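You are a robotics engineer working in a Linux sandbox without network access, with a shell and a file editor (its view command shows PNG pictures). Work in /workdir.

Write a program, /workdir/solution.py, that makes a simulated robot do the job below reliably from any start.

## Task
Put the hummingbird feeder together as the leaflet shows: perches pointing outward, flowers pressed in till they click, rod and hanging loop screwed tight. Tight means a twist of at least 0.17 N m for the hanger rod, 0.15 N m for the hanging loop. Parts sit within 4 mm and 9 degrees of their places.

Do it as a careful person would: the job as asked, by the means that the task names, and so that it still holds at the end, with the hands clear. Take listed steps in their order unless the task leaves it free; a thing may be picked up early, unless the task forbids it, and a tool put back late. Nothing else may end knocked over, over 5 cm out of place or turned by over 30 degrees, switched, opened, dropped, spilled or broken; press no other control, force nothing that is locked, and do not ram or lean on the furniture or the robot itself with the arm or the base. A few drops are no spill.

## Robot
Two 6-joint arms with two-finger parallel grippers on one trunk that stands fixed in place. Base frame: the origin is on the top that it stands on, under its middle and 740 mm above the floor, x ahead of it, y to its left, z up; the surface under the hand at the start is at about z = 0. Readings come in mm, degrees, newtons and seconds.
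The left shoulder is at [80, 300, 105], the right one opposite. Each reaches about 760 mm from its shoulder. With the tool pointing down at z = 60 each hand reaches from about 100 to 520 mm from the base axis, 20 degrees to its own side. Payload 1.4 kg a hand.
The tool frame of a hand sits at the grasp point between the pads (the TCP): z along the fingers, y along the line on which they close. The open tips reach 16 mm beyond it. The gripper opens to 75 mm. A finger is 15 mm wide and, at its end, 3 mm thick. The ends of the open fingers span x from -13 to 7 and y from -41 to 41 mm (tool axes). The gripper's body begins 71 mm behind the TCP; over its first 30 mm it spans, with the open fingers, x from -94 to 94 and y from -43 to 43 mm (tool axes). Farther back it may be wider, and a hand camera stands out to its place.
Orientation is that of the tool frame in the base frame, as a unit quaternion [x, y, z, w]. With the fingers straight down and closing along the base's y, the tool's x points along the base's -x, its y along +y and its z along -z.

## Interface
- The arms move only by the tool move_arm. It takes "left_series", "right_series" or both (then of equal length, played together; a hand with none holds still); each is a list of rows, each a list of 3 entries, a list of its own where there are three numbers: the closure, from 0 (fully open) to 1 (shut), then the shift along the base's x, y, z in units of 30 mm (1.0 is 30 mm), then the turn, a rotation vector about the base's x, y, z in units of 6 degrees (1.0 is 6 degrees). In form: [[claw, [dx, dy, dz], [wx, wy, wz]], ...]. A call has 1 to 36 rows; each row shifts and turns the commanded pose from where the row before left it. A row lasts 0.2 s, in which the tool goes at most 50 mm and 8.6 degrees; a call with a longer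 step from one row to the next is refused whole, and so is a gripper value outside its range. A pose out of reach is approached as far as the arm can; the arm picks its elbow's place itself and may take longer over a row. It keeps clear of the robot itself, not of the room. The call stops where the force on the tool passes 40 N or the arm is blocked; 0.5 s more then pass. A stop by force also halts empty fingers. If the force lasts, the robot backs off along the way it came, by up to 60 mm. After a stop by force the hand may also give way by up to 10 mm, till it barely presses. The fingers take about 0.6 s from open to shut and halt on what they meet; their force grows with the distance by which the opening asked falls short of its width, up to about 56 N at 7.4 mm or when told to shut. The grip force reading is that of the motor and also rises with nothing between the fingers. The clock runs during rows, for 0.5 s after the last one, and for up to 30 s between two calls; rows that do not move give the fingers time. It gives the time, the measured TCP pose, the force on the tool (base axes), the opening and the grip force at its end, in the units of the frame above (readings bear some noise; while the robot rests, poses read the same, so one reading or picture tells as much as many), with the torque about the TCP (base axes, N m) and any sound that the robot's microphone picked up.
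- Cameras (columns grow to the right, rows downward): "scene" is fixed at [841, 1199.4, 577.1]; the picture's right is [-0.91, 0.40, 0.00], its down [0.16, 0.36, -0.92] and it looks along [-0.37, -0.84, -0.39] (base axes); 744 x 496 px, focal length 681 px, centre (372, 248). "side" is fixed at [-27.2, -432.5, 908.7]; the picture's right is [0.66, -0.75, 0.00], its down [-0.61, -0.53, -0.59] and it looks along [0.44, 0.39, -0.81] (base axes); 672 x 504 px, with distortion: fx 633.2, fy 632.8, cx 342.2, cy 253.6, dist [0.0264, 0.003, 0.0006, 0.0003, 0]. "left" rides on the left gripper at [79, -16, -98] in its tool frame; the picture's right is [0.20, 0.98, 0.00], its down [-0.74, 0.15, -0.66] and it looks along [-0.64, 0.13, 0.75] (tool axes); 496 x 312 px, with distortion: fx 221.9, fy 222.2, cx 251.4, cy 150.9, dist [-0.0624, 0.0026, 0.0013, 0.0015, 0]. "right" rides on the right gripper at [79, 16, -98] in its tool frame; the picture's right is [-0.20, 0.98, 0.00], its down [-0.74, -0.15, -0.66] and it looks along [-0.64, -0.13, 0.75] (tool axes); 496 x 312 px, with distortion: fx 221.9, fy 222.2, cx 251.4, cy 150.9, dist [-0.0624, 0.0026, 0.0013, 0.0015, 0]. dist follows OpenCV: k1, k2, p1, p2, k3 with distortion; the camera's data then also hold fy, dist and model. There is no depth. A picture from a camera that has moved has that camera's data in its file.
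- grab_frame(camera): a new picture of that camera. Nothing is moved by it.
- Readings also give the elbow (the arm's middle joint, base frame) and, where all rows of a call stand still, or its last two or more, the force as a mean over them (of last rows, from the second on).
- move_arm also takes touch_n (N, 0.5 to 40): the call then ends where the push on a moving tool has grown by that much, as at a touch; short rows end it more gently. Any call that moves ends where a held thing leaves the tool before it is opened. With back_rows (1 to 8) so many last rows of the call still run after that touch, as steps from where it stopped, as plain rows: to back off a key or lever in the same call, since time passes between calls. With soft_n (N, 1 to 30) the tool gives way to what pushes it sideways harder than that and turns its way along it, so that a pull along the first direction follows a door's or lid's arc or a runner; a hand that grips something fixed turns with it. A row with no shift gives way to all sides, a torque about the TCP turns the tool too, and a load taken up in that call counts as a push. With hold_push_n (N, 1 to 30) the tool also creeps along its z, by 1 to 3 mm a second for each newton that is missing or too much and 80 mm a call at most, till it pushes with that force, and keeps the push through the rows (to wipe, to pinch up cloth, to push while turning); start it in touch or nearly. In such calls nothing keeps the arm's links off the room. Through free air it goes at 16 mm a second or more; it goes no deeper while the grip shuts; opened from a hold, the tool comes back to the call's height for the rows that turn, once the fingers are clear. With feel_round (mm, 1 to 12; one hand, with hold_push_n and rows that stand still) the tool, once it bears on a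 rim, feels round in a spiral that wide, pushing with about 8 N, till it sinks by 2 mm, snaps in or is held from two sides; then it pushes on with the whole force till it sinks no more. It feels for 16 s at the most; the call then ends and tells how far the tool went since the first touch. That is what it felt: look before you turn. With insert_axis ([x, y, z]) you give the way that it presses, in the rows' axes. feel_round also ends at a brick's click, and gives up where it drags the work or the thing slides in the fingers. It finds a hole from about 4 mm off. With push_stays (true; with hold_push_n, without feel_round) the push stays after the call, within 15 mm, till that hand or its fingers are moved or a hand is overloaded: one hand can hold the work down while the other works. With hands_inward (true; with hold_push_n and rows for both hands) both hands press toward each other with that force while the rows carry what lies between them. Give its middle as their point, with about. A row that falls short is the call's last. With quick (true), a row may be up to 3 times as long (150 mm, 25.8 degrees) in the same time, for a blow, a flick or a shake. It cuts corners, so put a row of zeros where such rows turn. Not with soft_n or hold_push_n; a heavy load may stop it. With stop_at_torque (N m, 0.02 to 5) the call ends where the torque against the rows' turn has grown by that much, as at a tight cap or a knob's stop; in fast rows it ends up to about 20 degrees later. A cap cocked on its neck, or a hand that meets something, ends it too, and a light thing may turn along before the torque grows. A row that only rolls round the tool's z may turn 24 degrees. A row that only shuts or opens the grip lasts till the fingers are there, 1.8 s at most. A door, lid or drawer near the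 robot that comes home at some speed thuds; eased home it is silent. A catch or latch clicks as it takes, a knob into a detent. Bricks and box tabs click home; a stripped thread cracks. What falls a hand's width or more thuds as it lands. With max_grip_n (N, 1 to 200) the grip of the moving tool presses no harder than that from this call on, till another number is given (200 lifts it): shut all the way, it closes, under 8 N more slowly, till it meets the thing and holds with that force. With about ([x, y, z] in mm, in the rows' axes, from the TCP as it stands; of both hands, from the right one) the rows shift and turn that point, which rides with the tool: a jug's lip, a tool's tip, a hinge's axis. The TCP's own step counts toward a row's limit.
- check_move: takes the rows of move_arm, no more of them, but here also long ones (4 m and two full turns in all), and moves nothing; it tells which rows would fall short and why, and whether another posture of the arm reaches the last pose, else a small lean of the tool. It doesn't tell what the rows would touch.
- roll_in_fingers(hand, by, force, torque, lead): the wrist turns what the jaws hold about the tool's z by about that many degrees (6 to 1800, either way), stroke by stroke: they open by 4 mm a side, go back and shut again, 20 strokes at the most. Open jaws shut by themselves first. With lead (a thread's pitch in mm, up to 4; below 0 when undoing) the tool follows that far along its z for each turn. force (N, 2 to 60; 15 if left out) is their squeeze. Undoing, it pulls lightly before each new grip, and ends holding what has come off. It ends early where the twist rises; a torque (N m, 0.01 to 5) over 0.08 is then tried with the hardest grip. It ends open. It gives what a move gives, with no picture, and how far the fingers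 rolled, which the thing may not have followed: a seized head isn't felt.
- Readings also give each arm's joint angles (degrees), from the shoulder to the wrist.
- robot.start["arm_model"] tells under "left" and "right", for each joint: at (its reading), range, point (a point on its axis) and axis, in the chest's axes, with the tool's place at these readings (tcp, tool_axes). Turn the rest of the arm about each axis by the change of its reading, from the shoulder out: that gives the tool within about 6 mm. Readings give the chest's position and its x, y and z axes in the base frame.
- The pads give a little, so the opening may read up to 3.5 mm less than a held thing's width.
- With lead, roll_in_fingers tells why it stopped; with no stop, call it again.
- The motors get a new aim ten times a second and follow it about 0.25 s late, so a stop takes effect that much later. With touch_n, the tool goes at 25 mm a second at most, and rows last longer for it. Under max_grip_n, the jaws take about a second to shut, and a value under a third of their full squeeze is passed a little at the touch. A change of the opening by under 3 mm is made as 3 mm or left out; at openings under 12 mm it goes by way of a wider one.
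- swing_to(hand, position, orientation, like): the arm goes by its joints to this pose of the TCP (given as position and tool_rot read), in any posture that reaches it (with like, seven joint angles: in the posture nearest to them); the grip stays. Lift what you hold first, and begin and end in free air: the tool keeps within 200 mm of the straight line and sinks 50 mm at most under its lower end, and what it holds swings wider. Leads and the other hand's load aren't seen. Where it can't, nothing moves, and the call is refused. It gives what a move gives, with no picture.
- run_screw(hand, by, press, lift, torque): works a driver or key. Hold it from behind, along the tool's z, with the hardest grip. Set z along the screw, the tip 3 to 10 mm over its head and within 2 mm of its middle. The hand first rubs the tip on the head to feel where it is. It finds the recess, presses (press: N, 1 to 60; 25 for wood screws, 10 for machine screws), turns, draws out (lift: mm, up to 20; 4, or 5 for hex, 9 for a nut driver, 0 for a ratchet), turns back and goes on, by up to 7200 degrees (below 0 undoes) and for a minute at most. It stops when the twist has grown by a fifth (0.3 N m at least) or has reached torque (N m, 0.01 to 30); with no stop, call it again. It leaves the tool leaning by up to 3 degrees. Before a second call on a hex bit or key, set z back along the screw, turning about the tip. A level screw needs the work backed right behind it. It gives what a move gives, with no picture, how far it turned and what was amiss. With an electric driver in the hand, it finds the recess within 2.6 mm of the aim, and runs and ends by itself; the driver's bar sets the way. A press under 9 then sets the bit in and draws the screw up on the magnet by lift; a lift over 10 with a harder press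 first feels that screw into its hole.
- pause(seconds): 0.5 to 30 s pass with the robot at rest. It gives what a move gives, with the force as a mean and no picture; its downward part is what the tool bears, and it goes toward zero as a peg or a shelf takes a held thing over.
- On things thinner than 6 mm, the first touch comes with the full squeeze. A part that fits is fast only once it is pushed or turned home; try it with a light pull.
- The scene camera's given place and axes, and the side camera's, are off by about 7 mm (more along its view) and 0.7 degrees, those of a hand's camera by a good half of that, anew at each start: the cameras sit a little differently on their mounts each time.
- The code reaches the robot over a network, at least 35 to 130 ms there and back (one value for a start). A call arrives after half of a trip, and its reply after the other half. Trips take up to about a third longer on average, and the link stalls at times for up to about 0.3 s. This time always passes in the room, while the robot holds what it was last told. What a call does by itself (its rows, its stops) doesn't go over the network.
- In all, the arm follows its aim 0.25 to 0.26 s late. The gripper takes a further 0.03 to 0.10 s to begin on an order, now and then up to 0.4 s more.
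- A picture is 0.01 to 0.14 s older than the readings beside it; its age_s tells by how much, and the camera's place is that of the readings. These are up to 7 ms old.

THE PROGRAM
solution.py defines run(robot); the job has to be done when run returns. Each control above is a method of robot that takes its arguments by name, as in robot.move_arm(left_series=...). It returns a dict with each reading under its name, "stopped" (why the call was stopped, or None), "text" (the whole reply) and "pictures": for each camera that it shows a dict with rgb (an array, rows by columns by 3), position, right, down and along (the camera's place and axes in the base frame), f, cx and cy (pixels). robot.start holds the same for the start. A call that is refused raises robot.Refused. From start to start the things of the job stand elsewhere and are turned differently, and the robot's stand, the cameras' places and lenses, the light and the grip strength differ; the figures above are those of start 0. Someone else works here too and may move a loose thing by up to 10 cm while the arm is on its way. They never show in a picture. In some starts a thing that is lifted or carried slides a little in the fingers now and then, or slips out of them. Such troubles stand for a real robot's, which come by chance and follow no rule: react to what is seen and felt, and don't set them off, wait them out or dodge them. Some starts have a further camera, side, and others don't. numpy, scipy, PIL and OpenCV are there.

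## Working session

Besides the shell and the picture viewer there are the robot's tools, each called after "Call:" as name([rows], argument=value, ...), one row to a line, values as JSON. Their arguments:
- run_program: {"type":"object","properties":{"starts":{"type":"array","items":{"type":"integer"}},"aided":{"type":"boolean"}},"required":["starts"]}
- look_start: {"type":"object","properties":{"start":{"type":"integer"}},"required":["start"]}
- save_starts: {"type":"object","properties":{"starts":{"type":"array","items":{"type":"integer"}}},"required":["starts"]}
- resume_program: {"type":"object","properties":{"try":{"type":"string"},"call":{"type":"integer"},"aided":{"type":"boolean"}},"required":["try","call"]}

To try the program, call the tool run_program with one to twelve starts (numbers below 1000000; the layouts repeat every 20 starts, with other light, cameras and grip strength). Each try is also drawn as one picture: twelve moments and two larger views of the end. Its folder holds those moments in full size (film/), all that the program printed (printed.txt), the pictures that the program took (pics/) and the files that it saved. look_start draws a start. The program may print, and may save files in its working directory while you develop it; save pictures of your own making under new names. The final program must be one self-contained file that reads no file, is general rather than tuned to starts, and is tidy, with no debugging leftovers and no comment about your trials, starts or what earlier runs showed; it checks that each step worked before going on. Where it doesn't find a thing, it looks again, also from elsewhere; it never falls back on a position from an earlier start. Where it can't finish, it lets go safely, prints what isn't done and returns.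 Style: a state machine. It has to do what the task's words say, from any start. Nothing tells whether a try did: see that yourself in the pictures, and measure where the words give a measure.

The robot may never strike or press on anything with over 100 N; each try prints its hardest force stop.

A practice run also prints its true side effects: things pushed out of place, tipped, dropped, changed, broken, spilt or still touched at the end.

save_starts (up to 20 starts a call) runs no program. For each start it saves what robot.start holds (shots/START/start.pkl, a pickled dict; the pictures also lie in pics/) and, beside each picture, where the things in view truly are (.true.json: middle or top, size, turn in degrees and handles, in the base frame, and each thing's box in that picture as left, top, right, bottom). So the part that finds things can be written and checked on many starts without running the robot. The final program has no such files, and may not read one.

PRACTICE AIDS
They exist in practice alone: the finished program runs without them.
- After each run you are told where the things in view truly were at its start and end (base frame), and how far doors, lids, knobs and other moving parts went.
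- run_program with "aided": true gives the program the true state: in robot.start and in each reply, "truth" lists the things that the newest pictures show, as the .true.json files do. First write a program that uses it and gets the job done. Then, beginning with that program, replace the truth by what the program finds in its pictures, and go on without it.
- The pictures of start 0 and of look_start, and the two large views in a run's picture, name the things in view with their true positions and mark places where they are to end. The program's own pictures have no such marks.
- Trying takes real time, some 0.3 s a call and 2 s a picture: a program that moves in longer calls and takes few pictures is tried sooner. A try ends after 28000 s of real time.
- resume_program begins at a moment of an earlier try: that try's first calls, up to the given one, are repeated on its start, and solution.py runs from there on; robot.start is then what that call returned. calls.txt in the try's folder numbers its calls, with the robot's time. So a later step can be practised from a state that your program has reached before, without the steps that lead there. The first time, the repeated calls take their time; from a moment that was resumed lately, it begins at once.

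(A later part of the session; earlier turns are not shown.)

```bash
cd /workdir && cat src/p40* src/p50*
```

```text
# ---------------------------------------------------------------- moving an arm
STIFFNESS = np.array([80, 80, 80, 10, 10, 10.0])                 # N m for a radian
FRICTION = np.array([0.29, 0.32, 0.32, 0.52, 0.58, 0.48]) * DEG  # how far an unloaded joint trails its aim
DRAG = 0.115 / STIFFNESS                                         # and how much farther for a N m of load
GIVE = np.array([0.04, 0.04, 0.05, 0.33, 0.7, 0.4]) * DEG        # unread bending for a N m
PLAY = np.array([0.1, 0.05, 0.01, 0.01, 0.03, 0.05]) * DEG       # unread slack in the gears
RUN_UP = np.array([1.2, 1.2, 1.2, 1.8, 1.8, 1.8]) * DEG
FREE, NOD = np.zeros(6), np.eye(6)[1]


class Trouble(Exception):
    """A step did not work out; the state machine decides what to try next."""


class Lag:
    """How far each joint comes to rest behind its aim, learnt as the arm moves."""

    def __init__(self):
        self.weights = np.tile([1.0, 0.0, 0.0], (6, 1))
        self.doubt = np.tile(np.diag([0.15, 0.4, 0.12 * DEG]) ** 2, (6, 1, 1))

    @staticmethod
    def terms(load, direction):
        return np.stack([direction * (FRICTION + DRAG * np.abs(load)), DRAG * load, np.ones_like(load)], -1)

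    def expect(self, load, direction):
        return (self.terms(load, direction) * self.weights).sum(-1)

    def learn(self, joints, load, direction, lag):
        misses = np.clip(lag - self.expect(load, direction), -0.5 * DEG, 0.5 * DEG)
        for k in np.flatnonzero(joints):
            terms = self.terms(load, direction)[k]
            gain = self.doubt[k] @ terms / (terms @ self.doubt[k] @ terms + (0.18 * DEG) ** 2)
            self.weights[k] += gain * misses[k]
            self.doubt[k] += np.diag([0.01, 0.02, 0.015 * DEG]) ** 2 - np.outer(gain, terms @ self.doubt[k])


class Arm:
    """One arm. Poses are true ones: the readings are corrected by what calibration has found."""

    def __init__(self, robot, name):
        self.robot, self.name, self.side = robot, name, SIDES[name]
        self.base, self.offsets, self.mount = np.eye(4), np.zeros(6), stated_mount(self.side)
        self.lag, self.direction = Lag(), np.zeros(6)
        self.push = FREE               # force and torque that the tool is told to exert
        self.closure, self.squeeze = 0.0, 200
        self.load = self.hold = None   # the thing in the fingers, and its pose in the tool's frame
        self.heard, self.white = "", None   # sounds so far; the table's colour in this arm's camera
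        self.foot = np.array([60.0, 300 * self.side])
        self.take(robot.start)
        self.aim = self.read.copy()

    def take(self, reply):
        self.reply, key = reply, self.name + "_"
        self.read = inverse(self.side, pose(Rotation.from_quat(reply[key + "tool_rot"]).as_matrix(), reply[key + "position"]))
        self.felt = np.r_[reply.get(key + "mean force", reply[key + "wrist_force"]), reply[key + "ft_torque"]]
        self.width = reply[key + "grip_width"]
        self.heard += " " + str(reply.get("heard", ""))

    def torques(self, q, wrench):
        return jacobian(self.side, q).T @ (wrench * [1e-3, 1e-3, 1e-3, 1, 1, 1]) if wrench.any() else np.zeros(6)

    @property
    def bent(self):
        """The joint angles as read, with the bending and slack that the motors don't see."""
        load = weight_torques(self.side, self.read) - self.torques(self.read, self.push)
        return self.read + GIVE * load - PLAY * self.direction

    @property
    def q(self):
        return self.bent + self.offsets

    @property
    def pose(self):
        return self.tools(self.q)[0]

    def tools(self, Q):
        return self.base @ link_frames(self.side, Q)[-1]

    def reach(self, tools):
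        return inverse(self.side, inv(self.base) @ tools)

    def body(self, Q, tool_balls):
        """Balls that fill the whole arm, for each of some postures."""
        return np.concatenate([carry(self.base @ F, balls) for F, balls in zip(link_frames(self.side, Q), LINK_BALLS + [tool_balls])], 1)

    def balls(self, width=None):
        balls = hand_balls(self.side, self.width if width is None else width)
        return balls if self.load is None else np.vstack([balls, carry(self.hold[None], self.load.kind.balls)[0]])

    def resync(self):
        """Gives the arm an absolute aim where it stands, in free air."""
        T = forward(self.side, self.read)
        self.aim = self.read.copy()
        self.take(self.robot.swing_to(hand=self.name, position=T[:3, 3].tolist(),
                                      orientation=Rotation.from_matrix(T[:3, :3]).as_quat().tolist()))

    def rows(self, aims):
        rows, before = [], forward(self.side, self.aim)
        for T in link_frames(self.side, aims)[-1]:
            step, turn = (T[:3, 3] - before[:3, 3]) / 30, rotvec(T[:3, :3] @ before[:3, :3].T) / (6 * DEG)
            parts = int(max(norm(step) / 1.6, norm(turn) / 1.4)) + 1
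            rows += [[self.closure, (step / parts).tolist(), (turn / parts).tolist()]] * parts
            before = T
        return rows

    def send(self, aims, still=2, **extra):
        """Plays joint aims, one a row; raises Trouble if the robot did not go through with them."""
        aims = np.clip(aims, LOWEST + 0.3 * DEG, HIGHEST - 0.3 * DEG)
        rows = self.rows(aims) + [[self.closure, [0, 0, 0], [0, 0, 0]]] * still
        for first in range(0, len(rows), 36):
            reply = self.robot.move_arm(**{self.name + "_series": rows[first:first + 36]}, max_grip_n=self.squeeze, **extra)
            self.take(reply)
            short = [k for k in reply if "out of reach" in k]
            if reply["stopped"] or short:
                self.aim = self.read.copy()
                raise Trouble(f"the {self.name} arm was stopped: {reply['stopped'] or short[0]}")
        self.aim = aims[-1].copy()

    def follow(self, path, push=None, still=2, free=True, **extra):
        """Goes through true joint angles, each joint led by its lag, while what the tool exerts goes over to push."""
        push = self.push if push is None else push
        at, run, aims = self.q, np.zeros(6), []
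        for q, share in zip(path, np.linspace(0, 1, len(path) + 1)[1:]):
            effort = self.torques(q, self.push + share * (push - self.push))
            load = weight_torques(self.side, q) - effort
            step = np.where(np.abs(q - at) > 0.06 * DEG, q - at, 0)
            run = np.where(step * run < 0, step, run + step)
            at, self.direction = at + step, np.where(run, np.sign(run), self.direction)
            aims.append(q - self.offsets - GIVE * load + PLAY * self.direction + effort / STIFFNESS
                        + self.lag.expect(load, np.clip(run / (0.15 * DEG), -1, 1)))
        self.push = push
        self.send(np.array(aims), still, **extra)
        if free and still >= 2 and not push.any():
            self.lag.learn(np.abs(run) > 0.7 * DEG, load, self.direction, self.aim - self.read)

    def straight(self, A, B, step=8.0, turn=3.0):
        """Joint angles along the straight way between two poses."""
        count = int(max(np.array(gap(A, B)) / (step, turn))) + 1
        path = self.reach(np.array([blend(A, B, (k + 1) / count) for k in range(count)]))
        if room_in_joints(path).min() < -4:
            raise Trouble(f"the {self.name} arm cannot go straight there")
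        return path

    def line(self, T, step=8.0, **how):
        self.follow(self.straight(self.pose, T, step), **how)

    def travel(self, corners):
        """Goes by the joints through corner postures, easing in and out of each leg."""
        path, at = [], self.q
        for q in corners:
            tools = self.tools(np.linspace(at, q, 9))
            length = np.sum([gap(A, B) for A, B in zip(tools, tools[1:])], 0)
            count = int(max(length / (32, 6.2))) + 2
            t = np.arange(1, count + 1) / count
            path += list(at + (t - 0.5 * np.sin(2 * np.pi * t) / (2 * np.pi))[:, None] * (q - at))
            at = q
        self.follow(np.array(path))

    def lever(self, q, tip):
        """How a point of the tool moves for a radian of each joint."""
        points = self.tools(q + 1e-4 * np.vstack([np.zeros(6), np.eye(6)])) @ np.r_[tip, 1]
        return (points[1:, :3] - points[0, :3]).T / 1e-4

    def miss(self, tip, target):
        """By how much a nod of the shoulder would take the tool's tip past a target."""
        turn = (target - apply(self.pose, tip))[2] / self.lever(self.q, tip)[2, 1]
        miss = apply(self.tools(self.q + NOD * turn)[0], tip) - target
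        return miss * (1, 1, 0)

    def hover(self, T, tip, height=3.5, tolerance=0.45):
        """Stops where a nod of the shoulder alone brings the tool's tip to where pose T has it.

        The joints stick on small corrections, so every attempt is a fresh run-up."""
        target, lead = apply(T, tip), np.zeros(3)
        J = self.lever(self.reach(T), tip)
        signs = np.array([1, 1, 1, -1, -np.sign(J[:, 0] @ J[:, 4]) or 1, 1])
        run_up = signs * RUN_UP
        run_up[1] += max(J[2] @ run_up + 5, 0) / -J[2, 1]
        for attempt in range(9):
            q = self.reach(moved(T, lead)) + NOD * height / J[2, 1]
            self.follow(q - np.outer([1, 1, 0.6, 0.3, 0.1, 0], run_up))
            miss = self.miss(tip, target)
            if norm(miss) < tolerance + 0.06 * attempt:
                break
            lead -= miss / (attempt + 2)

    def nod(self, tip, height):
        """Lowers the tool's tip to a height by the shoulder alone."""
        turn = (height - apply(self.pose, tip)[2]) / self.lever(self.q, tip)[2, 1]
        self.follow(self.q + np.outer(np.linspace(0, turn, 5)[1:], NOD), free=False)

    def press(self, force, rows=3):
        """Pushes straight down where the tool stands."""
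        self.follow(np.tile(self.q, (rows, 1)), np.r_[0, 0, -force, 0, 0, 0], free=False)

    def stir(self, radius, depth):
        """Aims deeper and leads the tool round in a small spiral, so that what it holds finds its hole."""
        T, share = self.pose, np.arange(1, 25) / 24
        offsets = radius * np.sin(np.pi * share)[:, None] ** 0.5 * np.c_[np.cos(6 * np.pi * share), np.sin(6 * np.pi * share), 0 * share]
        self.follow(self.reach(np.array([moved(T, offset - depth * UP) for offset in offsets])), free=False)

    def grip(self, width, squeeze=200):
        self.closure, self.squeeze = float(np.clip(1 - width / WIDEST, 0, 1)), squeeze
        self.send(self.aim[None], 2)

    def picture(self):
        reply = self.robot.grab_frame(camera=self.name)
        self.heard += " " + str(reply.get("heard", ""))
        view = View(reply["pictures"][self.name])
        view.arm, view.bent, view.opening = self, self.bent, self.width
        return view
# ---------------------------------------------------------------- things and the room they take
def block(x0, x1, y0, y1, z0, z1, T=np.eye(4)):
    low, high = np.array([x0, y0, z0], float), np.array([x1, y1, z1], float)
    return inv(T @ shift(*(low + high) / 2)), (high - low) / 2, 0.0, np.inf


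def drum(r, z0, z1, T=np.eye(4), wall=np.inf):
    return block(-r, r, -r, r, z0, z1, T)[:2] + (r, wall)


def distance_to(solids, points):
    """Signed distance from points to the nearest of some blocks and drums."""
    nearest = np.full(len(points), np.inf)
    for frame, half, rounding, wall in solids:
        x, y, z = (np.abs(apply(frame, points)) - half + (rounding, rounding, 0)).T
        flat = np.hypot(np.maximum(x, 0), np.maximum(y, 0)) + np.minimum(np.maximum(x, y), 0) - rounding
        flat = np.maximum(flat, -flat - wall)
        nearest = np.minimum(nearest, np.hypot(np.maximum(flat, 0), np.maximum(z, 0)) + np.minimum(np.maximum(flat, z), 0))
    return nearest


class Kind:
    """A sort of thing: its mesh for the cameras and its solids for keeping clear of it."""

    def __init__(self, name, mesh, solids, repeat=0, rests=(), handy=1):
        self.name, self.mesh, self.solids, self.material = name, mesh, solids, mesh.material[0]
        self.repeat = repeat   # degrees about its axis after which it looks the same; 0 if it is round
        self.rests = [unit(up) for up in rests]   # what points up in the ways it lies by itself; the handiest first
        self.handy = handy     # from how many of those it can be mounted
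        self.centre = (mesh.V.min(0) + mesh.V.max(0)) / 2
        self.size = np.linalg.norm(mesh.V - self.centre, axis=1).max()
        ends = mesh.V[mesh.edges()[0]]
        points = np.vstack([ends[:, 0] + t * (ends[:, 1] - ends[:, 0]) for t in (0, 0.25, 0.5, 0.75)])
        points = points[np.unique(np.round(points / (self.size / 3.5)), axis=0, return_index=True)[1]]
        self.balls = np.c_[points, np.full(len(points), 2.0)]

    def ups(self, rests):
        """Some rests with their look-alikes."""
        return np.array([rz(turn * DEG) @ up for up in rests for turn in range(0, 360 if up[2] < 0.999 else 1, self.repeat or 60)])


QUARTERS = [pose(rz(k * np.pi / 2)) for k in range(4)]
BASIN = Kind("basin", make_basin(), [drum(71.1, 0, RIM_Z, wall=8), drum(64, 0, 7.8), block(-7, 7, -7, 7, 0, 51.6), drum(3, 0, 67.3)]
             + [block(64, 94.7, -9, 9, 8, SOCKET_Z, T) for T in QUARTERS], 90, [UP])
COVER = Kind("cover", make_cover(), [drum(74.5, 0, 5.7), drum(16.8, 0, 19.4)], 90, [UP, -UP])
FLOWER = Kind("flower", make_flower(), [drum(4, 0, 12), drum(15.5, 11.9, 20.5)], 72, [UP, -UP, (0.67, 0, 0.74)])
PERCH = Kind("perch", make_perch(), [block(-4, 4, -4, 4, 0, 17), block(-6.6, 6.6, -6.6, 6.6, 17.3, 30.5), block(0, 32, -2.9, 2.9, 23, 28.8),
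                                     block(29.1, 34.9, -21, 21, 23, 28.8)], 360, [(-0.61, 0, 0.79), (0.36, 0.93, 0), (0.36, -0.93, 0), (0.09, 0, -1)])
MOAT = Kind("moat", make_moat(), [drum(24.7, 0, 19.6)], 0, [UP, -UP])
ROD = Kind("rod", make_rod(), [drum(12.1, 0, 17), drum(3.8, 0, 72), drum(8.9, 71.6, 74.7), drum(2.8, 0, 106.2)], 0, [UP, (1, 0, -0.05)])
LOOP = Kind("loop", make_loop(), [drum(9.9, 0, 17), drum(16.2, -2.6, 2.6, pose(rx(np.pi / 2), (0, 0, 32.4)), 5.1)], 180, [UP, (0.1, 0.97, -0.2)], 2)
TRAY = Kind("tray", box(-58, 58, -115, 115, 0, 22, WOOD), [block(-58, 58, -115, 115, 0, 22)])
BOARD = Kind("board", box(-25, 25, -85, 85, 0, 12, WOOD), [block(-25, 25, -85, 85, 0, 12)] + [drum(2.5, 0, 21, shift(y=y)) for y in (-60, 60)])
LEAFLET = Kind("leaflet", loft([rect(0, 5, -210, 210, 0), rect(186, 191, -210, 210, 265)], PAPER),
               [block(-4, 150, -214, 214, 0, 335, pose(ry(35 * DEG)))])

# Room that the arms keep out of until the things that may stand in it have been found.
UNSEEN_PARTS = Kind("low parts", box(0, 900, -800, 800, 0, 45, NOTHING), [block(0, 900, -800, 800, 0, 45)])
UNSEEN_ROD = Kind("rod", box(260, 900, -800, 800, 0, 130, NOTHING), [block(260, 900, -800, 800, 0, 130)])
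UNSEEN_LEAFLET = Kind("leaflet", box(485, 900, -800, 800, 0, 280, NOTHING), [block(0, 300, -800, 800, 0, 340, pose(ry(35 * DEG), (485, 0, 0)))])


class Thing:
    """Something on the table. Once it is mounted, place is its pose in the basin's frame; tight tells that it is fast there."""

    def __init__(self, kind, T):
        self.kind, self.T, self.place, self.tight = kind, T, None, False

    @property
    def centre(self):
        return apply(self.T, self.kind.centre)


STAND = [drum(62, 0, 70), drum(28, 0, 900)] + [solid for T in (shift(60, 300), shift(60, -300))
                                               for solid in (drum(62, 0, 150, T), block(-38, 38, -102, 102, 0, 22, T))]


class World:
    def __init__(self, arms):
        self.arms, self.things = arms, []

    def all(self, kind):
        return [thing for thing in self.things if thing.kind is kind]

    def add(self, kind, T, views):
        self.things.append(Thing(kind, T))
        for view in views:
            view.explain(kind.mesh.at(T))
        return self.things[-1]

    def meshes_near(self, spot, radius, but=()):
        """The things that may hide something near a spot, as one mesh."""
        meshes = [thing.kind.mesh.at(thing.T) for thing in self.things if thing not in but and thing.kind.material != NOTHING
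                  and distance_to(thing.kind.solids, apply(inv(thing.T), [(*spot[:2], 10)]))[0] < radius]
        return union(meshes) if meshes else None

    def drop(self, kind):
        self.things = [thing for thing in self.things if thing.kind is not kind]

    def explain(self, views, bearers=()):
        """Marks in some views what the things found so far account for; other parts may lie on those of some kinds."""
        for view, thing in itertools.product(views, self.things):
            if thing.kind.material != NOTHING:
                view.explain(thing.kind.mesh.at(thing.T), thing.kind in bearers)

    def room(self, points, but=()):
        """The distance from points to the nearest thing or part of the robot's stand."""
        flat = points.reshape(-1, 3)
        distances = [distance_to(thing.kind.solids, apply(inv(thing.T), flat)) for thing in self.things if thing not in but]
        return np.min(distances + [distance_to(STAND, flat)], 0).reshape(points.shape[:-1])

    def other(self, arm):
        return next(a for a in self.arms if a is not arm)

    def look(self, arm):
        """A view through an arm's camera."""
        view = arm.picture()
        view.mate, view.white = self.other(arm).bent, arm.white
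        return self.frame(view)

    def frame(self, view):
        """Works out where a view was taken from and what of the robot is in its way."""
        arm, mate = view.arm, self.other(view.arm)
        view.T = arm.tools(view.bent + arm.offsets)[0] @ arm.mount
        view.blockers = gripper_mesh(view.opening).at(inv(arm.mount))
        own = arm.body(view.bent + arm.offsets, np.zeros((0, 4)))[0, :sum(map(len, LINK_BALLS[:2]))]
        view.hide(np.vstack([own, mate.body(view.mate + mate.offsets, hand_balls(mate.side, WIDEST))[0]]))
        return view

    def clearance(self, arm, Q, tool_balls, skip=(), other=True, far=45.0):
        """For each posture, the least distance from the arm to the table, the things and the rest of the robot."""
        balls = arm.body(Q, tool_balls)
        centres, radii = balls[..., :3], balls[..., 3] + 0.4 * np.clip(balls[..., 3] - 4, 0, 10)
        room = np.minimum(centres[..., 2] - radii, far)
        carried = [a.load for a in self.arms]
        for thing in self.things:
            if thing not in skip and thing not in carried:
                close = ((centres - thing.centre) ** 2).sum(-1) < (thing.kind.size + radii + far) ** 2
                room[close] = np.minimum(room[close], distance_to(thing.kind.solids, apply(inv(thing.T), centres[close])) - radii[close])
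        upper, links = len(LINK_BALLS[0]), sum(map(len, LINK_BALLS[:2]))
        close = centres[..., 0] < 125 + radii + far
        close[:, :links] = False
        room[close] = np.minimum(room[close], distance_to(STAND, centres[close]) - radii[close])
        big = links + np.flatnonzero(radii[0, links:] > 8)
        room = np.minimum(room.min(1), ball_gaps(balls[:, big], balls[:, :upper]))
        if other:
            mate = self.other(arm)
            theirs = mate.body(mate.q, mate.balls())
            room = np.minimum(room, ball_gaps(coarse(balls), coarse(theirs)) - 15)
        return room

    def way(self, arm, goal, tool_balls):
        """Corner postures of a way to a goal posture, as high and wide of things as is handy."""
        start = arm.q
        ends = self.clearance(arm, np.array([start, goal]), tool_balls)

        def strain(a, b, wish):
            """The cost of a leg; infinite if it comes too near anything."""
            Q = np.linspace(a, b, int(np.abs((b - a) * LEVERS).sum() / 16) + 2)
            away = np.abs((Q[:, None] - [start, goal]) * LEVERS).sum(-1)
            need = np.minimum((np.minimum(ends, wish) - 1.5 + 0.005 * (wish - 5) * away).min(1), wish)
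            room = self.clearance(arm, Q, tool_balls)
            return np.inf if (room < need).any() else 16 * (1 + 5 * (1 - room / 45)).sum()

        def cost(corners, wish):
            total = 60 * len(corners)
            for a, b in zip([start] + corners, corners):
                total += strain(a, b, wish) if total < np.inf else 0
            return total

        def lifted(q, share):
            return q + share * (RAISED - q) * (0, 1, 1, 0.5, 0, 0)

        def astray(q):
            return np.clip(lifted(q, random.uniform()) + random.normal(0, 0.3, 6) * random.uniform(), LOWEST + 0.1, HIGHEST - 0.1)

        plain = [[goal], [lifted((start + goal) / 2, 0.4), goal]] + [[lifted(start, s), lifted(goal, s), goal] for s in (0.2, 0.45, 1)]
        random = np.random.default_rng(0)
        for wish in (16, 10, 5):
            for batch in range(5):
                ways = [[astray(start), astray(goal), goal] for _ in range(10)] if batch else plain
                costs = [cost(corners, wish) for corners in ways]
                if min(costs) < np.inf:
                    return ways[int(np.argmin(costs))]
        raise Trouble(f"no free way for the {arm.name} arm")

    def go(self, arm, goal):
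        """Takes an arm to a tool pose or a posture through free air."""
        arm.travel(self.way(arm, goal if goal.ndim == 1 else arm.reach(goal), arm.balls()))

    def park(self, arm):
        q = RAISED + (arm.side * 40 * DEG, 0, 0, 0, 0, 0)
        if np.abs(arm.q - q).max() > 8 * DEG:
            self.go(arm, q)


RAISED = np.array([0, -22, 62, 75, 0, 0]) * DEG
LEVERS = np.array([450, 450, 400, 260, 180, 130.0])


def coarse(balls):
    """Fewer balls for the same body: the small ones are thinned out and swollen."""
    small = np.flatnonzero(balls[0, :, 3] <= 8)
    return np.concatenate([np.delete(balls, small, 1), balls[:, small[::5]] + (0, 0, 0, 5)], 1)


def ball_gaps(A, B):
    """The least gap between two sets of balls, for each of a stack of postures."""
    squares = (A[..., :3] ** 2).sum(-1)[..., None] + (B[..., :3] ** 2).sum(-1)[:, None] - 2 * A[..., :3] @ B[..., :3].transpose(0, 2, 1)
    return (np.sqrt(np.maximum(squares, 0)) - A[..., 3:] - B[:, None, :, 3]).min((1, 2))
```

```bash
cd /workdir && cat src/p70*; cat tmp/ed.py tmp/brief.py
```

```text
# ---------------------------------------------------------------- finding things
SPACING = 4.0
TABLE = np.stack(np.meshgrid(np.arange(40, 720, SPACING), np.arange(-720, 720, SPACING), indexing="ij"), -1)


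def on_table(z, cells=TABLE):
    return np.concatenate([cells, np.full(cells.shape[:-1] + (1,), float(z))], -1)


def agreement(views, images, points):
    """What the views, on average, show at some points; low where hardly any of them sees the point."""
    total, weight = np.zeros(points.shape[:-1]), 0.15
    for view, image in zip(views, images):
        P = apply(inv(view.T), points.reshape(-1, 3))
        distance = np.linalg.norm(P, axis=1)
        pixels = view.pixels(P).reshape(points.shape[:-1] + (2,))
        seen = ((P[:, 2] > 0.55 * distance) * np.minimum(350 / distance, 1) ** 2).reshape(total.shape)
        seen = seen * view.inside(pixels) * sample(view.clear, pixels)
        total, weight = total + seen * sample(image, pixels), weight + seen
    return total / weight


def around(spot, radius):
    return np.linalg.norm(TABLE - spot[:2], axis=-1) < radius


def peaks(level, apart, least, most=12):
    """The cells of a map of the table that stand out, the highest first."""
    level, found = level.copy(), []
    while len(found) < most and level.max() > least:
        cell = np.unravel_index(level.argmax(), level.shape)
        found.append(cell)
        level[around(TABLE[cell], apart)] = 0
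    return found


def smooth(image, sigma):
    return cv2.GaussianBlur(image, (0, 0), sigma)


def credit(found):
    return found.score * min(found.seen / 250, 1)


def sight_basin(view, mesh, T, turns=(0,)):
    """The basin, with what is on it, as one view has it, when the view's own pose may be some degrees off."""
    if not view.inside(view.project(apply(T, BASIN.centre)), 25)[0]:
        return Fit(T)
    T = best_shift(view, mesh, T, 42)
    return max((fit([view], mesh, T @ pose(rz(turn * DEG)), spread(25, 8), reach=16, most=400) for turn in turns), key=credit)


def levelled(T):
    return pose(rz(heading(T[:3, 0])), (*T[:2, 3], 0))


def find_basin(views, mesh, facing=0.0):
    """The pose of the basin, turned by at most an eighth from a heading; None if it isn't seen."""
    colour = RED if RED in mesh.material else GREEN
    level = smooth(agreement(views, [view.chance(colour) for view in views], on_table(30)), 30 / SPACING)
    for cell in peaks(level, 120, 0.15, 4):
        T = pose(rz(facing), (*TABLE[cell], 0))
        found = max([Fit(T)] + [sight_basin(view, mesh, T, range(-45, 45, 15)) for view in best_views(views, apply(T, BASIN.centre), 3)], key=credit)
        if credit(found) > 0.6:
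            return levelled(found.T)
    return None


def edge_probes(start, end, inward):
    """Points (x, y, z, weight) along both sides of an edge; those on the thing count for it, the others against."""
    line = np.linspace(start, end, int(norm(np.subtract(end, start)) / 12) + 1)
    return np.vstack([np.c_[line + k * np.array(inward), np.full(len(line), np.sign(k))] for k in (-14, -6, 6, 14)])


def rim_probes(kind):
    x, y, z = kind.mesh.V.max(0)
    return np.vstack([edge_probes((s * x, -y, z), (s * x, y, z), (-s, 0, 0)) for s in (1, -1)]
                     + [edge_probes((-x, s * y, z), (x, s * y, z), (0, -s, 0)) for s in (1, -1)])


FURNISHINGS = [(TRAY, rim_probes(TRAY), range(-90, 90, 3)), (BOARD, rim_probes(BOARD), range(-90, 90, 3)),
               (LEAFLET, np.vstack([edge_probes((0, -210, 2), (0, 210, 2), (1, 0, 0))]
                                   + [edge_probes((0.7 * z - 12, s * 210, z), (0.7 * z + 12, s * 210, z), (0, -s, 0))
                                      for s in (1, -1) for z in (20, 45, 70)]), range(-45, 45, 2))]


def find_furnishing(views, kind, probes, turns):
    """Slides the probes of a large thing over the table; returns the best pose and how well it suits."""
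    images = [view.news(kind.material) for view in views]
    levels = {z: agreement(views, images, on_table(z)) for z in set(probes[:, 2])}
    best, half = (0.0, None), int(kind.size / SPACING) + 6
    for turn in turns:
        cells = np.round((probes[:, :3] @ rz(turn * DEG).T)[:, :2] / SPACING).astype(int) + half
        score = 0
        for z, level in levels.items():
            kernel, rows = np.zeros((2 * half + 1,) * 2), probes[:, 2] == z
            np.add.at(kernel, tuple(cells[rows].T), probes[rows, 3])
            score = score + cv2.filter2D(level, -1, kernel * 2 / len(probes), borderType=cv2.BORDER_CONSTANT)
        if score.max() > best[0]:
            best = score.max(), pose(rz(turn * DEG), (*TABLE[np.unravel_index(score.argmax(), score.shape)], 0))
    return best


def spread_directions(count):
    k = np.arange(count)
    return (spins(2, k * 2.39996) @ spins(1, np.arccos(1 - 2 * k / k[-1])))[:, :3, 2]


def attitudes(kind):
    """Groups of ways in which a part may be turned: any way at all, and then round each of its rests."""
    turns, tilts = spins(2, np.arange(0, 360, 18) * DEG), np.array([pose(align(UP, axis)) for axis in spread_directions(150)])
    return [(tilts[:, None] @ turns[:kind.repeat // 18 if kind.repeat > 90 else 1]).reshape(-1, 4, 4)] + [
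        turns[:20 if abs(up[2]) < 0.9999 or kind.repeat > 90 else 1] @ pose(align(up, UP)) for up in kind.rests]


def surface_points(mesh, count):
    """Points spread evenly over a mesh, a little way under its surface."""
    random = np.random.default_rng(0)
    corners = mesh.V[mesh.F]
    area = np.linalg.norm(np.cross(corners[:, 1] - corners[:, 0], corners[:, 2] - corners[:, 0]), axis=1)
    faces = random.choice(len(area), 20 * count, p=area / area.sum())
    points = (random.dirichlet(np.ones(3), len(faces))[:, :, None] * corners[faces]).sum(1) - mesh.N[faces]
    chosen, away = [], np.full(len(points), np.inf)
    while len(chosen) < count:
        chosen.append(points[away.argmax()])
        away = np.minimum(away, np.linalg.norm(points - chosen[-1], axis=1))
    return np.array(chosen)


def best_views(views, point, count):
    """Some good views of a point, from different directions."""
    worth, sight = np.array([view.worth(point) for view in views]), unit([view.T[:3, 3] - point for view in views])
    chosen = []
    while len(chosen) < count and worth.max() > 0.1:
        k = int(worth.argmax())
        chosen.append(views[k])
        worth *= 1 - 0.5 * np.exp(-(1 - sight @ sight[k]) / 0.05)
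        worth[k] = 0
    return chosen


def coverage(views, gains, mesh):
    """The area (square mm) of its own colour that a mesh covers, less that of other colours, as the views have it."""
    middle = mesh.V.mean(0)
    return np.mean([cv2.sumElems(gain * view.silhouette(mesh))[0] * (apply(inv(view.T), middle)[2] / view.focal[0]) ** 2
                    for view, gain in zip(views, gains)])


def likely_poses(views, kind, spot):
    """For each group of attitudes, poses near a spot in which a part lies within what the views show of its colour."""
    voxel, slack = kind.size / 12, 7
    side, height = np.arange(-13 - slack, 14 + slack) * voxel, np.arange(26 + int(40 / voxel) + 1) * voxel
    grid = np.stack(np.meshgrid(spot[0] + side, spot[1] + side, height, indexing="ij"), -1)
    volume = agreement(views, [smooth(view.news(kind.material), 0.8) for view in views], grid.reshape(len(side), -1, 3))
    volume, strides = volume.astype(np.float32).ravel(), np.array([len(side) * len(height), len(height), 1])
    groups = attitudes(kind)
    poses = np.vstack(groups)
    poses[:, :2, 3] = -(poses[:, :2, :3] @ kind.centre)
    poses[:, 2, 3] = -(poses[:, 2, :3] @ kind.mesh.V.T).min(1)
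    points = surface_points(kind.mesh, 40) @ poses[:, :3, :3].transpose(0, 2, 1) + poses[:, None, :3, 3]
    cells = np.round(points / voxel + (13 + slack, 13 + slack, 0)).astype(int) @ strides
    steps = np.array(list(itertools.product(range(-slack, slack + 1), range(-slack, slack + 1), {round(z / voxel) for z in (0, 6, 12, 22, 40)})))
    scores = np.array([volume[cells + step @ strides].mean(1) - 0.04 * (step[2] > 0) for step in steps])
    poses[:, :3, 3] += steps[scores.argmax(0)] * voxel + (*spot[:2], 0)
    ends = np.cumsum([len(group) for group in groups])
    return [group[np.argsort(-score)[:100]] for group, score in zip(np.split(poses, ends[:-1]), np.split(scores.max(0), ends[:-1]))]


def distinct(kind, poses, count):
    """The first few of some poses that differ clearly in how the part lies."""
    chosen = []
    for T in poses:
        if all((gap(T, other)[1] if kind.repeat > 90 else angle_between(T[:3, 2], other[:3, 2]) / DEG) > 28 for other in chosen):
            chosen.append(T)
        if len(chosen) == count:
            break
    return chosen


def other_turns(kind, T):
    """A pose with others about the part's axis, close enough together for its holes or petals to be matched."""
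    half = kind.repeat // 2 if kind.repeat <= 90 else 0
    return [T @ pose(rz(turn * DEG)) for turn in range(-half, max(half, 1), min(18, int(460 / kind.size)))]


def settled(kind, T):
    """A part that seems nearly upright, or nearly on the table, is taken to be quite so."""
    axis = T[:3, 2] * np.sign(T[2, 2])
    T = turned(T, align(axis, UP), apply(T, kind.centre)) if axis[2] > 0.98 else T
    lowest = apply(T, kind.mesh.V)[:, 2].min()
    return moved(T, -lowest * UP) if lowest < 3.5 else T


def locate(views, kind, spot, others):
    """Fits a part near a spot on the table, however it lies."""
    views = best_views(views, np.r_[spot[:2], 12], 6)
    if len(views) < 2:
        return Fit(None)
    groups, views = likely_poses(views, kind, spot), views[:4]
    gains = [(view.chance(kind.material) - 0.4) / 0.6 * view.clear * (1 - view.known) for view in views]
    poses = [T for group in groups for T in distinct(kind, sorted(group, key=lambda T: -coverage(views, gains, kind.mesh.at(T))),
                                                      4 if group is groups[0] else 2)]
    fits = [fit(views, kind.mesh, T, spread(6, 12), others, reach=4, most=160) for T in poses]
    most = max([coverage(views, gains, kind.mesh.at(found.T)) for found in fits] + [1])

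    def merit(found):
        mesh = kind.mesh.at(found.T)
        sunk, afloat = max(-mesh.V[:, 2].min() - 2, 0), max(mesh.V[:, 2].min() - 2, 0)
        rest = 0.1 * sunk + min(0.05 * afloat, 0.3 if others is None else 0.1) + 0.1 * (kind.repeat <= 90 and found.T[2, 2] < -0.5)
        return found.score + 2 * found.detail + coverage(views, gains, mesh) / most - rest

    found = max(fits, key=merit)
    found = max([found] + [fit(views, kind.mesh, T, spread(4, 10), others, reach=4, most=160) for T in other_turns(kind, found.T)], key=merit)
    return found if coverage(views, gains, kind.mesh.at(found.T)) > 0 else Fit(None)


def colour_map(views, kind):
    """How much the views agree, at each cell of the table, on a small thing of a part's colour that is not yet accounted for."""
    images = [smooth(view.news(kind.material), 1.0) for view in views]
    level = np.max([agreement(views, images, on_table(z)) for z in (5, 16, 28, 42, 54)], 0) ** 2
    level = smooth(level, (20 if kind is COVER else 5) / SPACING) - smooth(level, 1.5 * kind.size / SPACING)
    return level * (distance_to(STAND, on_table(5).reshape(-1, 3)) > 2).reshape(level.shape)


def find_parts(world, views, kind, count, within=True):
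    """Adds up to so many parts of a kind from the cells within the search; returns the spots that need a closer look."""
    level, doubtful = colour_map(views, kind) * within, []
    while count and len(doubtful) < 4 and level.max() > 0.03:
        spot = TABLE[np.unravel_index(level.argmax(), level.shape)]
        found = locate(views, kind, spot, world.meshes_near(spot, kind.size + 20))
        within = within & ~around(spot, 0.7 * kind.size)
        if found.score > 0.66:
            world.add(kind, settled(kind, found.T), views)
            count -= 1
            level = colour_map(views, kind) if count else level
        else:
            doubtful.append((found.score + level.max(), spot))
        level = level * within
    return [spot for _, spot in sorted(doubtful, key=lambda pair: -pair[0])]


def better(found, rivals, margin=0.08):
    """A fit, unless one of some others is clearly better."""
    best = max(rivals, key=lambda rival: rival.score, default=found)
    return best if best.score > found.score + margin else found


def true_turn(views, kind, found, info, others):
    """Tries the cover at other turns, since only its small holes tell how it is turned."""
    turns = other_turns(kind, found.T) if kind is COVER and found.score < 0.9 else ()
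    return better(found, [fit(views, kind.mesh, T, info, others, reach=4) for T in turns], 0.05)


def refit(views, thing, others):
    """Fits a part that should lie about where it did, nearly as high and as tilted."""
    kind, tolerance = thing.kind, spread((8, 8, 1.2), (2.5, 2.5, 8))
    found = fit(views, kind.mesh, best_shift(views[0], kind.mesh, thing.T, 14, others), tolerance, others, prior=thing.T)
    return true_turn(views, kind, found, tolerance, others)


def fit_held(view, move, others=None):
    """Fits the thing in an arm's fingers; it may have slid, or swung round the line on which they close."""
    kind, grip, tool = move.thing.kind, move.grip, move.arm.pose
    prior = tool @ grip.squared(move.tool, move.arm.hold)
    tolerance, pivot = grip.play(prior, tool[:3, 1]), np.array(grip.spot, float)
    found = true_turn([view], kind, fit([view], kind.mesh, tool @ move.arm.hold, tolerance, others, prior=prior, centre=pivot), tolerance, others)
    for swings in ((0,), (-15, 15), (-35, 35)):
        guesses = [turned(prior, rotation(tool[:3, 1] * swing * DEG), apply(prior, pivot)) for swing in swings if found.score < 0.7]
        found = better(found, [fit([view], kind.mesh, best_shift(view, kind.mesh, T, 16, others), tolerance / 3, others, prior=T, centre=pivot)
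                               for T in guesses])
    return found


def vagueness(view, point):
    """The covariance of a point that one view has placed: it tells directions far better than distances."""
    sight = unit(point - view.T[:3, 3])
    return 0.35 ** 2 * np.eye(3) + 2.5 ** 2 * np.outer(sight, sight)


def origin_doubt(view, mesh, T, others):
    """The covariance that a fit in a view would leave for a mesh's origin."""
    outline = Outline(view, mesh, T, others, 80)
    outline.keep(outline.border())
    J = pixel_jacobian(view, T, outline, T[:3, 3])[1]
    return np.linalg.inv(spread(3, 3) + J.T @ J * outline.spacing / 12)[:3, :3]


def watching_posture(world, arm, seed):
    """A posture from which an arm's camera best sees what the other hand's camera leaves in doubt about its load."""
    holder = world.other(arm)
    T, mesh, view = holder.pose @ holder.hold, holder.load.kind.mesh, finger_shadow(arm)[0]
    view.T = holder.pose @ holder.mount
    own = np.linalg.inv(vagueness(view, T[:3, 3]))
    others = world.meshes_near(T[:3, 3], 80, [holder.load]) + gripper_mesh(holder.width).at(holder.pose)

    def doubt(q):
        view.T = arm.tools(q)[0] @ arm.mount
        theirs = vagueness(view, T[:3, 3]) + origin_doubt(view, mesh, T, others)
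        return np.diag(np.linalg.inv(own + np.linalg.inv(theirs))) @ (1, 1, 0.2) + 0.001 * norm(T[:3, 3] - view.T[:3, 3])

    return min(vantages(world, arm, T[:3, 3], 170, 280, 5000, 30, 80, seed)[:80], key=doubt, default=None)
def sub(p,*pairs):
    p='/workdir/src/'+p;import glob;p=glob.glob(p+'*')[0];s=open(p).read()
    for a,b in zip(pairs[::2],pairs[1::2]):
        assert s.count(a)==1,(s.count(a),a)
        s=s.replace(a,b)
    open(p,'w').write(s)
def body(p,start,end,new):
    import glob;p=glob.glob('/workdir/src/'+p+'*')[0];s=open(p).read()
    a=s.index(start);b=s.index(end,a+1) if end else len(s)
    open(p,'w').write(s[:a]+new+s[b:])
import sys,re
# compact story of a log
for d in sys.argv[1:]:
    print('==',d);line='';hov=0
    for l in open(f'/workdir/runs/{d}/log.txt'):
        w=l.split()
        if not w: continue
        if w[0]=='plan':
            print(line);m=re.search(r'(left|right) (mount|lay) w ([\d.]+) cost ([\d.inf]+) tilts (\d+) (\d+)',l);line='%s %s %s %s w%s c%s t%s/%s:'%(call,w[1],m[1][0],m[2],m[3],m[4],m[5],m[6])
        elif l[0]!=' ' and len(w)>2 and w[1]=='call':
            call=w[2];st=w[0]
            if st in('search','line_up','find_feeder_again','recover','inspect'): line+=' '+{'search':'S','line_up':'L','find_feeder_again':'FF','recover':'R','inspect':'I'}[st]
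            if st=='screw': line+='s'
            if st=='take_thread': line+=' T'
            if st=='end': line+=' '+l.strip()
        elif w[0]=='cross' and st=='line_up': line+='W'
        elif w[0]=='press' and st=='press_flower' and w[1]!='0': line+=' P%s'%w[1]
        elif w[0]=='hover': line+='h'
        elif w[0]=='nod' and st=='enter': line+='[%s]'%w[-1]
        elif w[0]=='stir': line+='~%s'%w[-1]
        elif w[0]=='press' and st=='push_home' and w[1]!='0': line+=' p%s=%s'%(w[1],w[-1])
        elif w[0]=='heard': line+=' <%s>'%' '.join(w[1:])
        elif w[0]=='TROUBLE': line+=' !!(%s @%s)'%(' '.join(w[1:])[:90],call)
        elif w[0]=='truth' and st=='tighten': line+=' {%s}'%l[l.find('rod-basin'):].strip()
        elif w[0]=='swing' and st=='tighten': line+=' %s:%s'%(w[4],w[w.index('Mz')+1])
        elif w[0]=='STOP' and st in('screw','tighten'): line+='|'
        elif w[0]=='Traceback': line+=' TRACEBACK'
    print(line)
```

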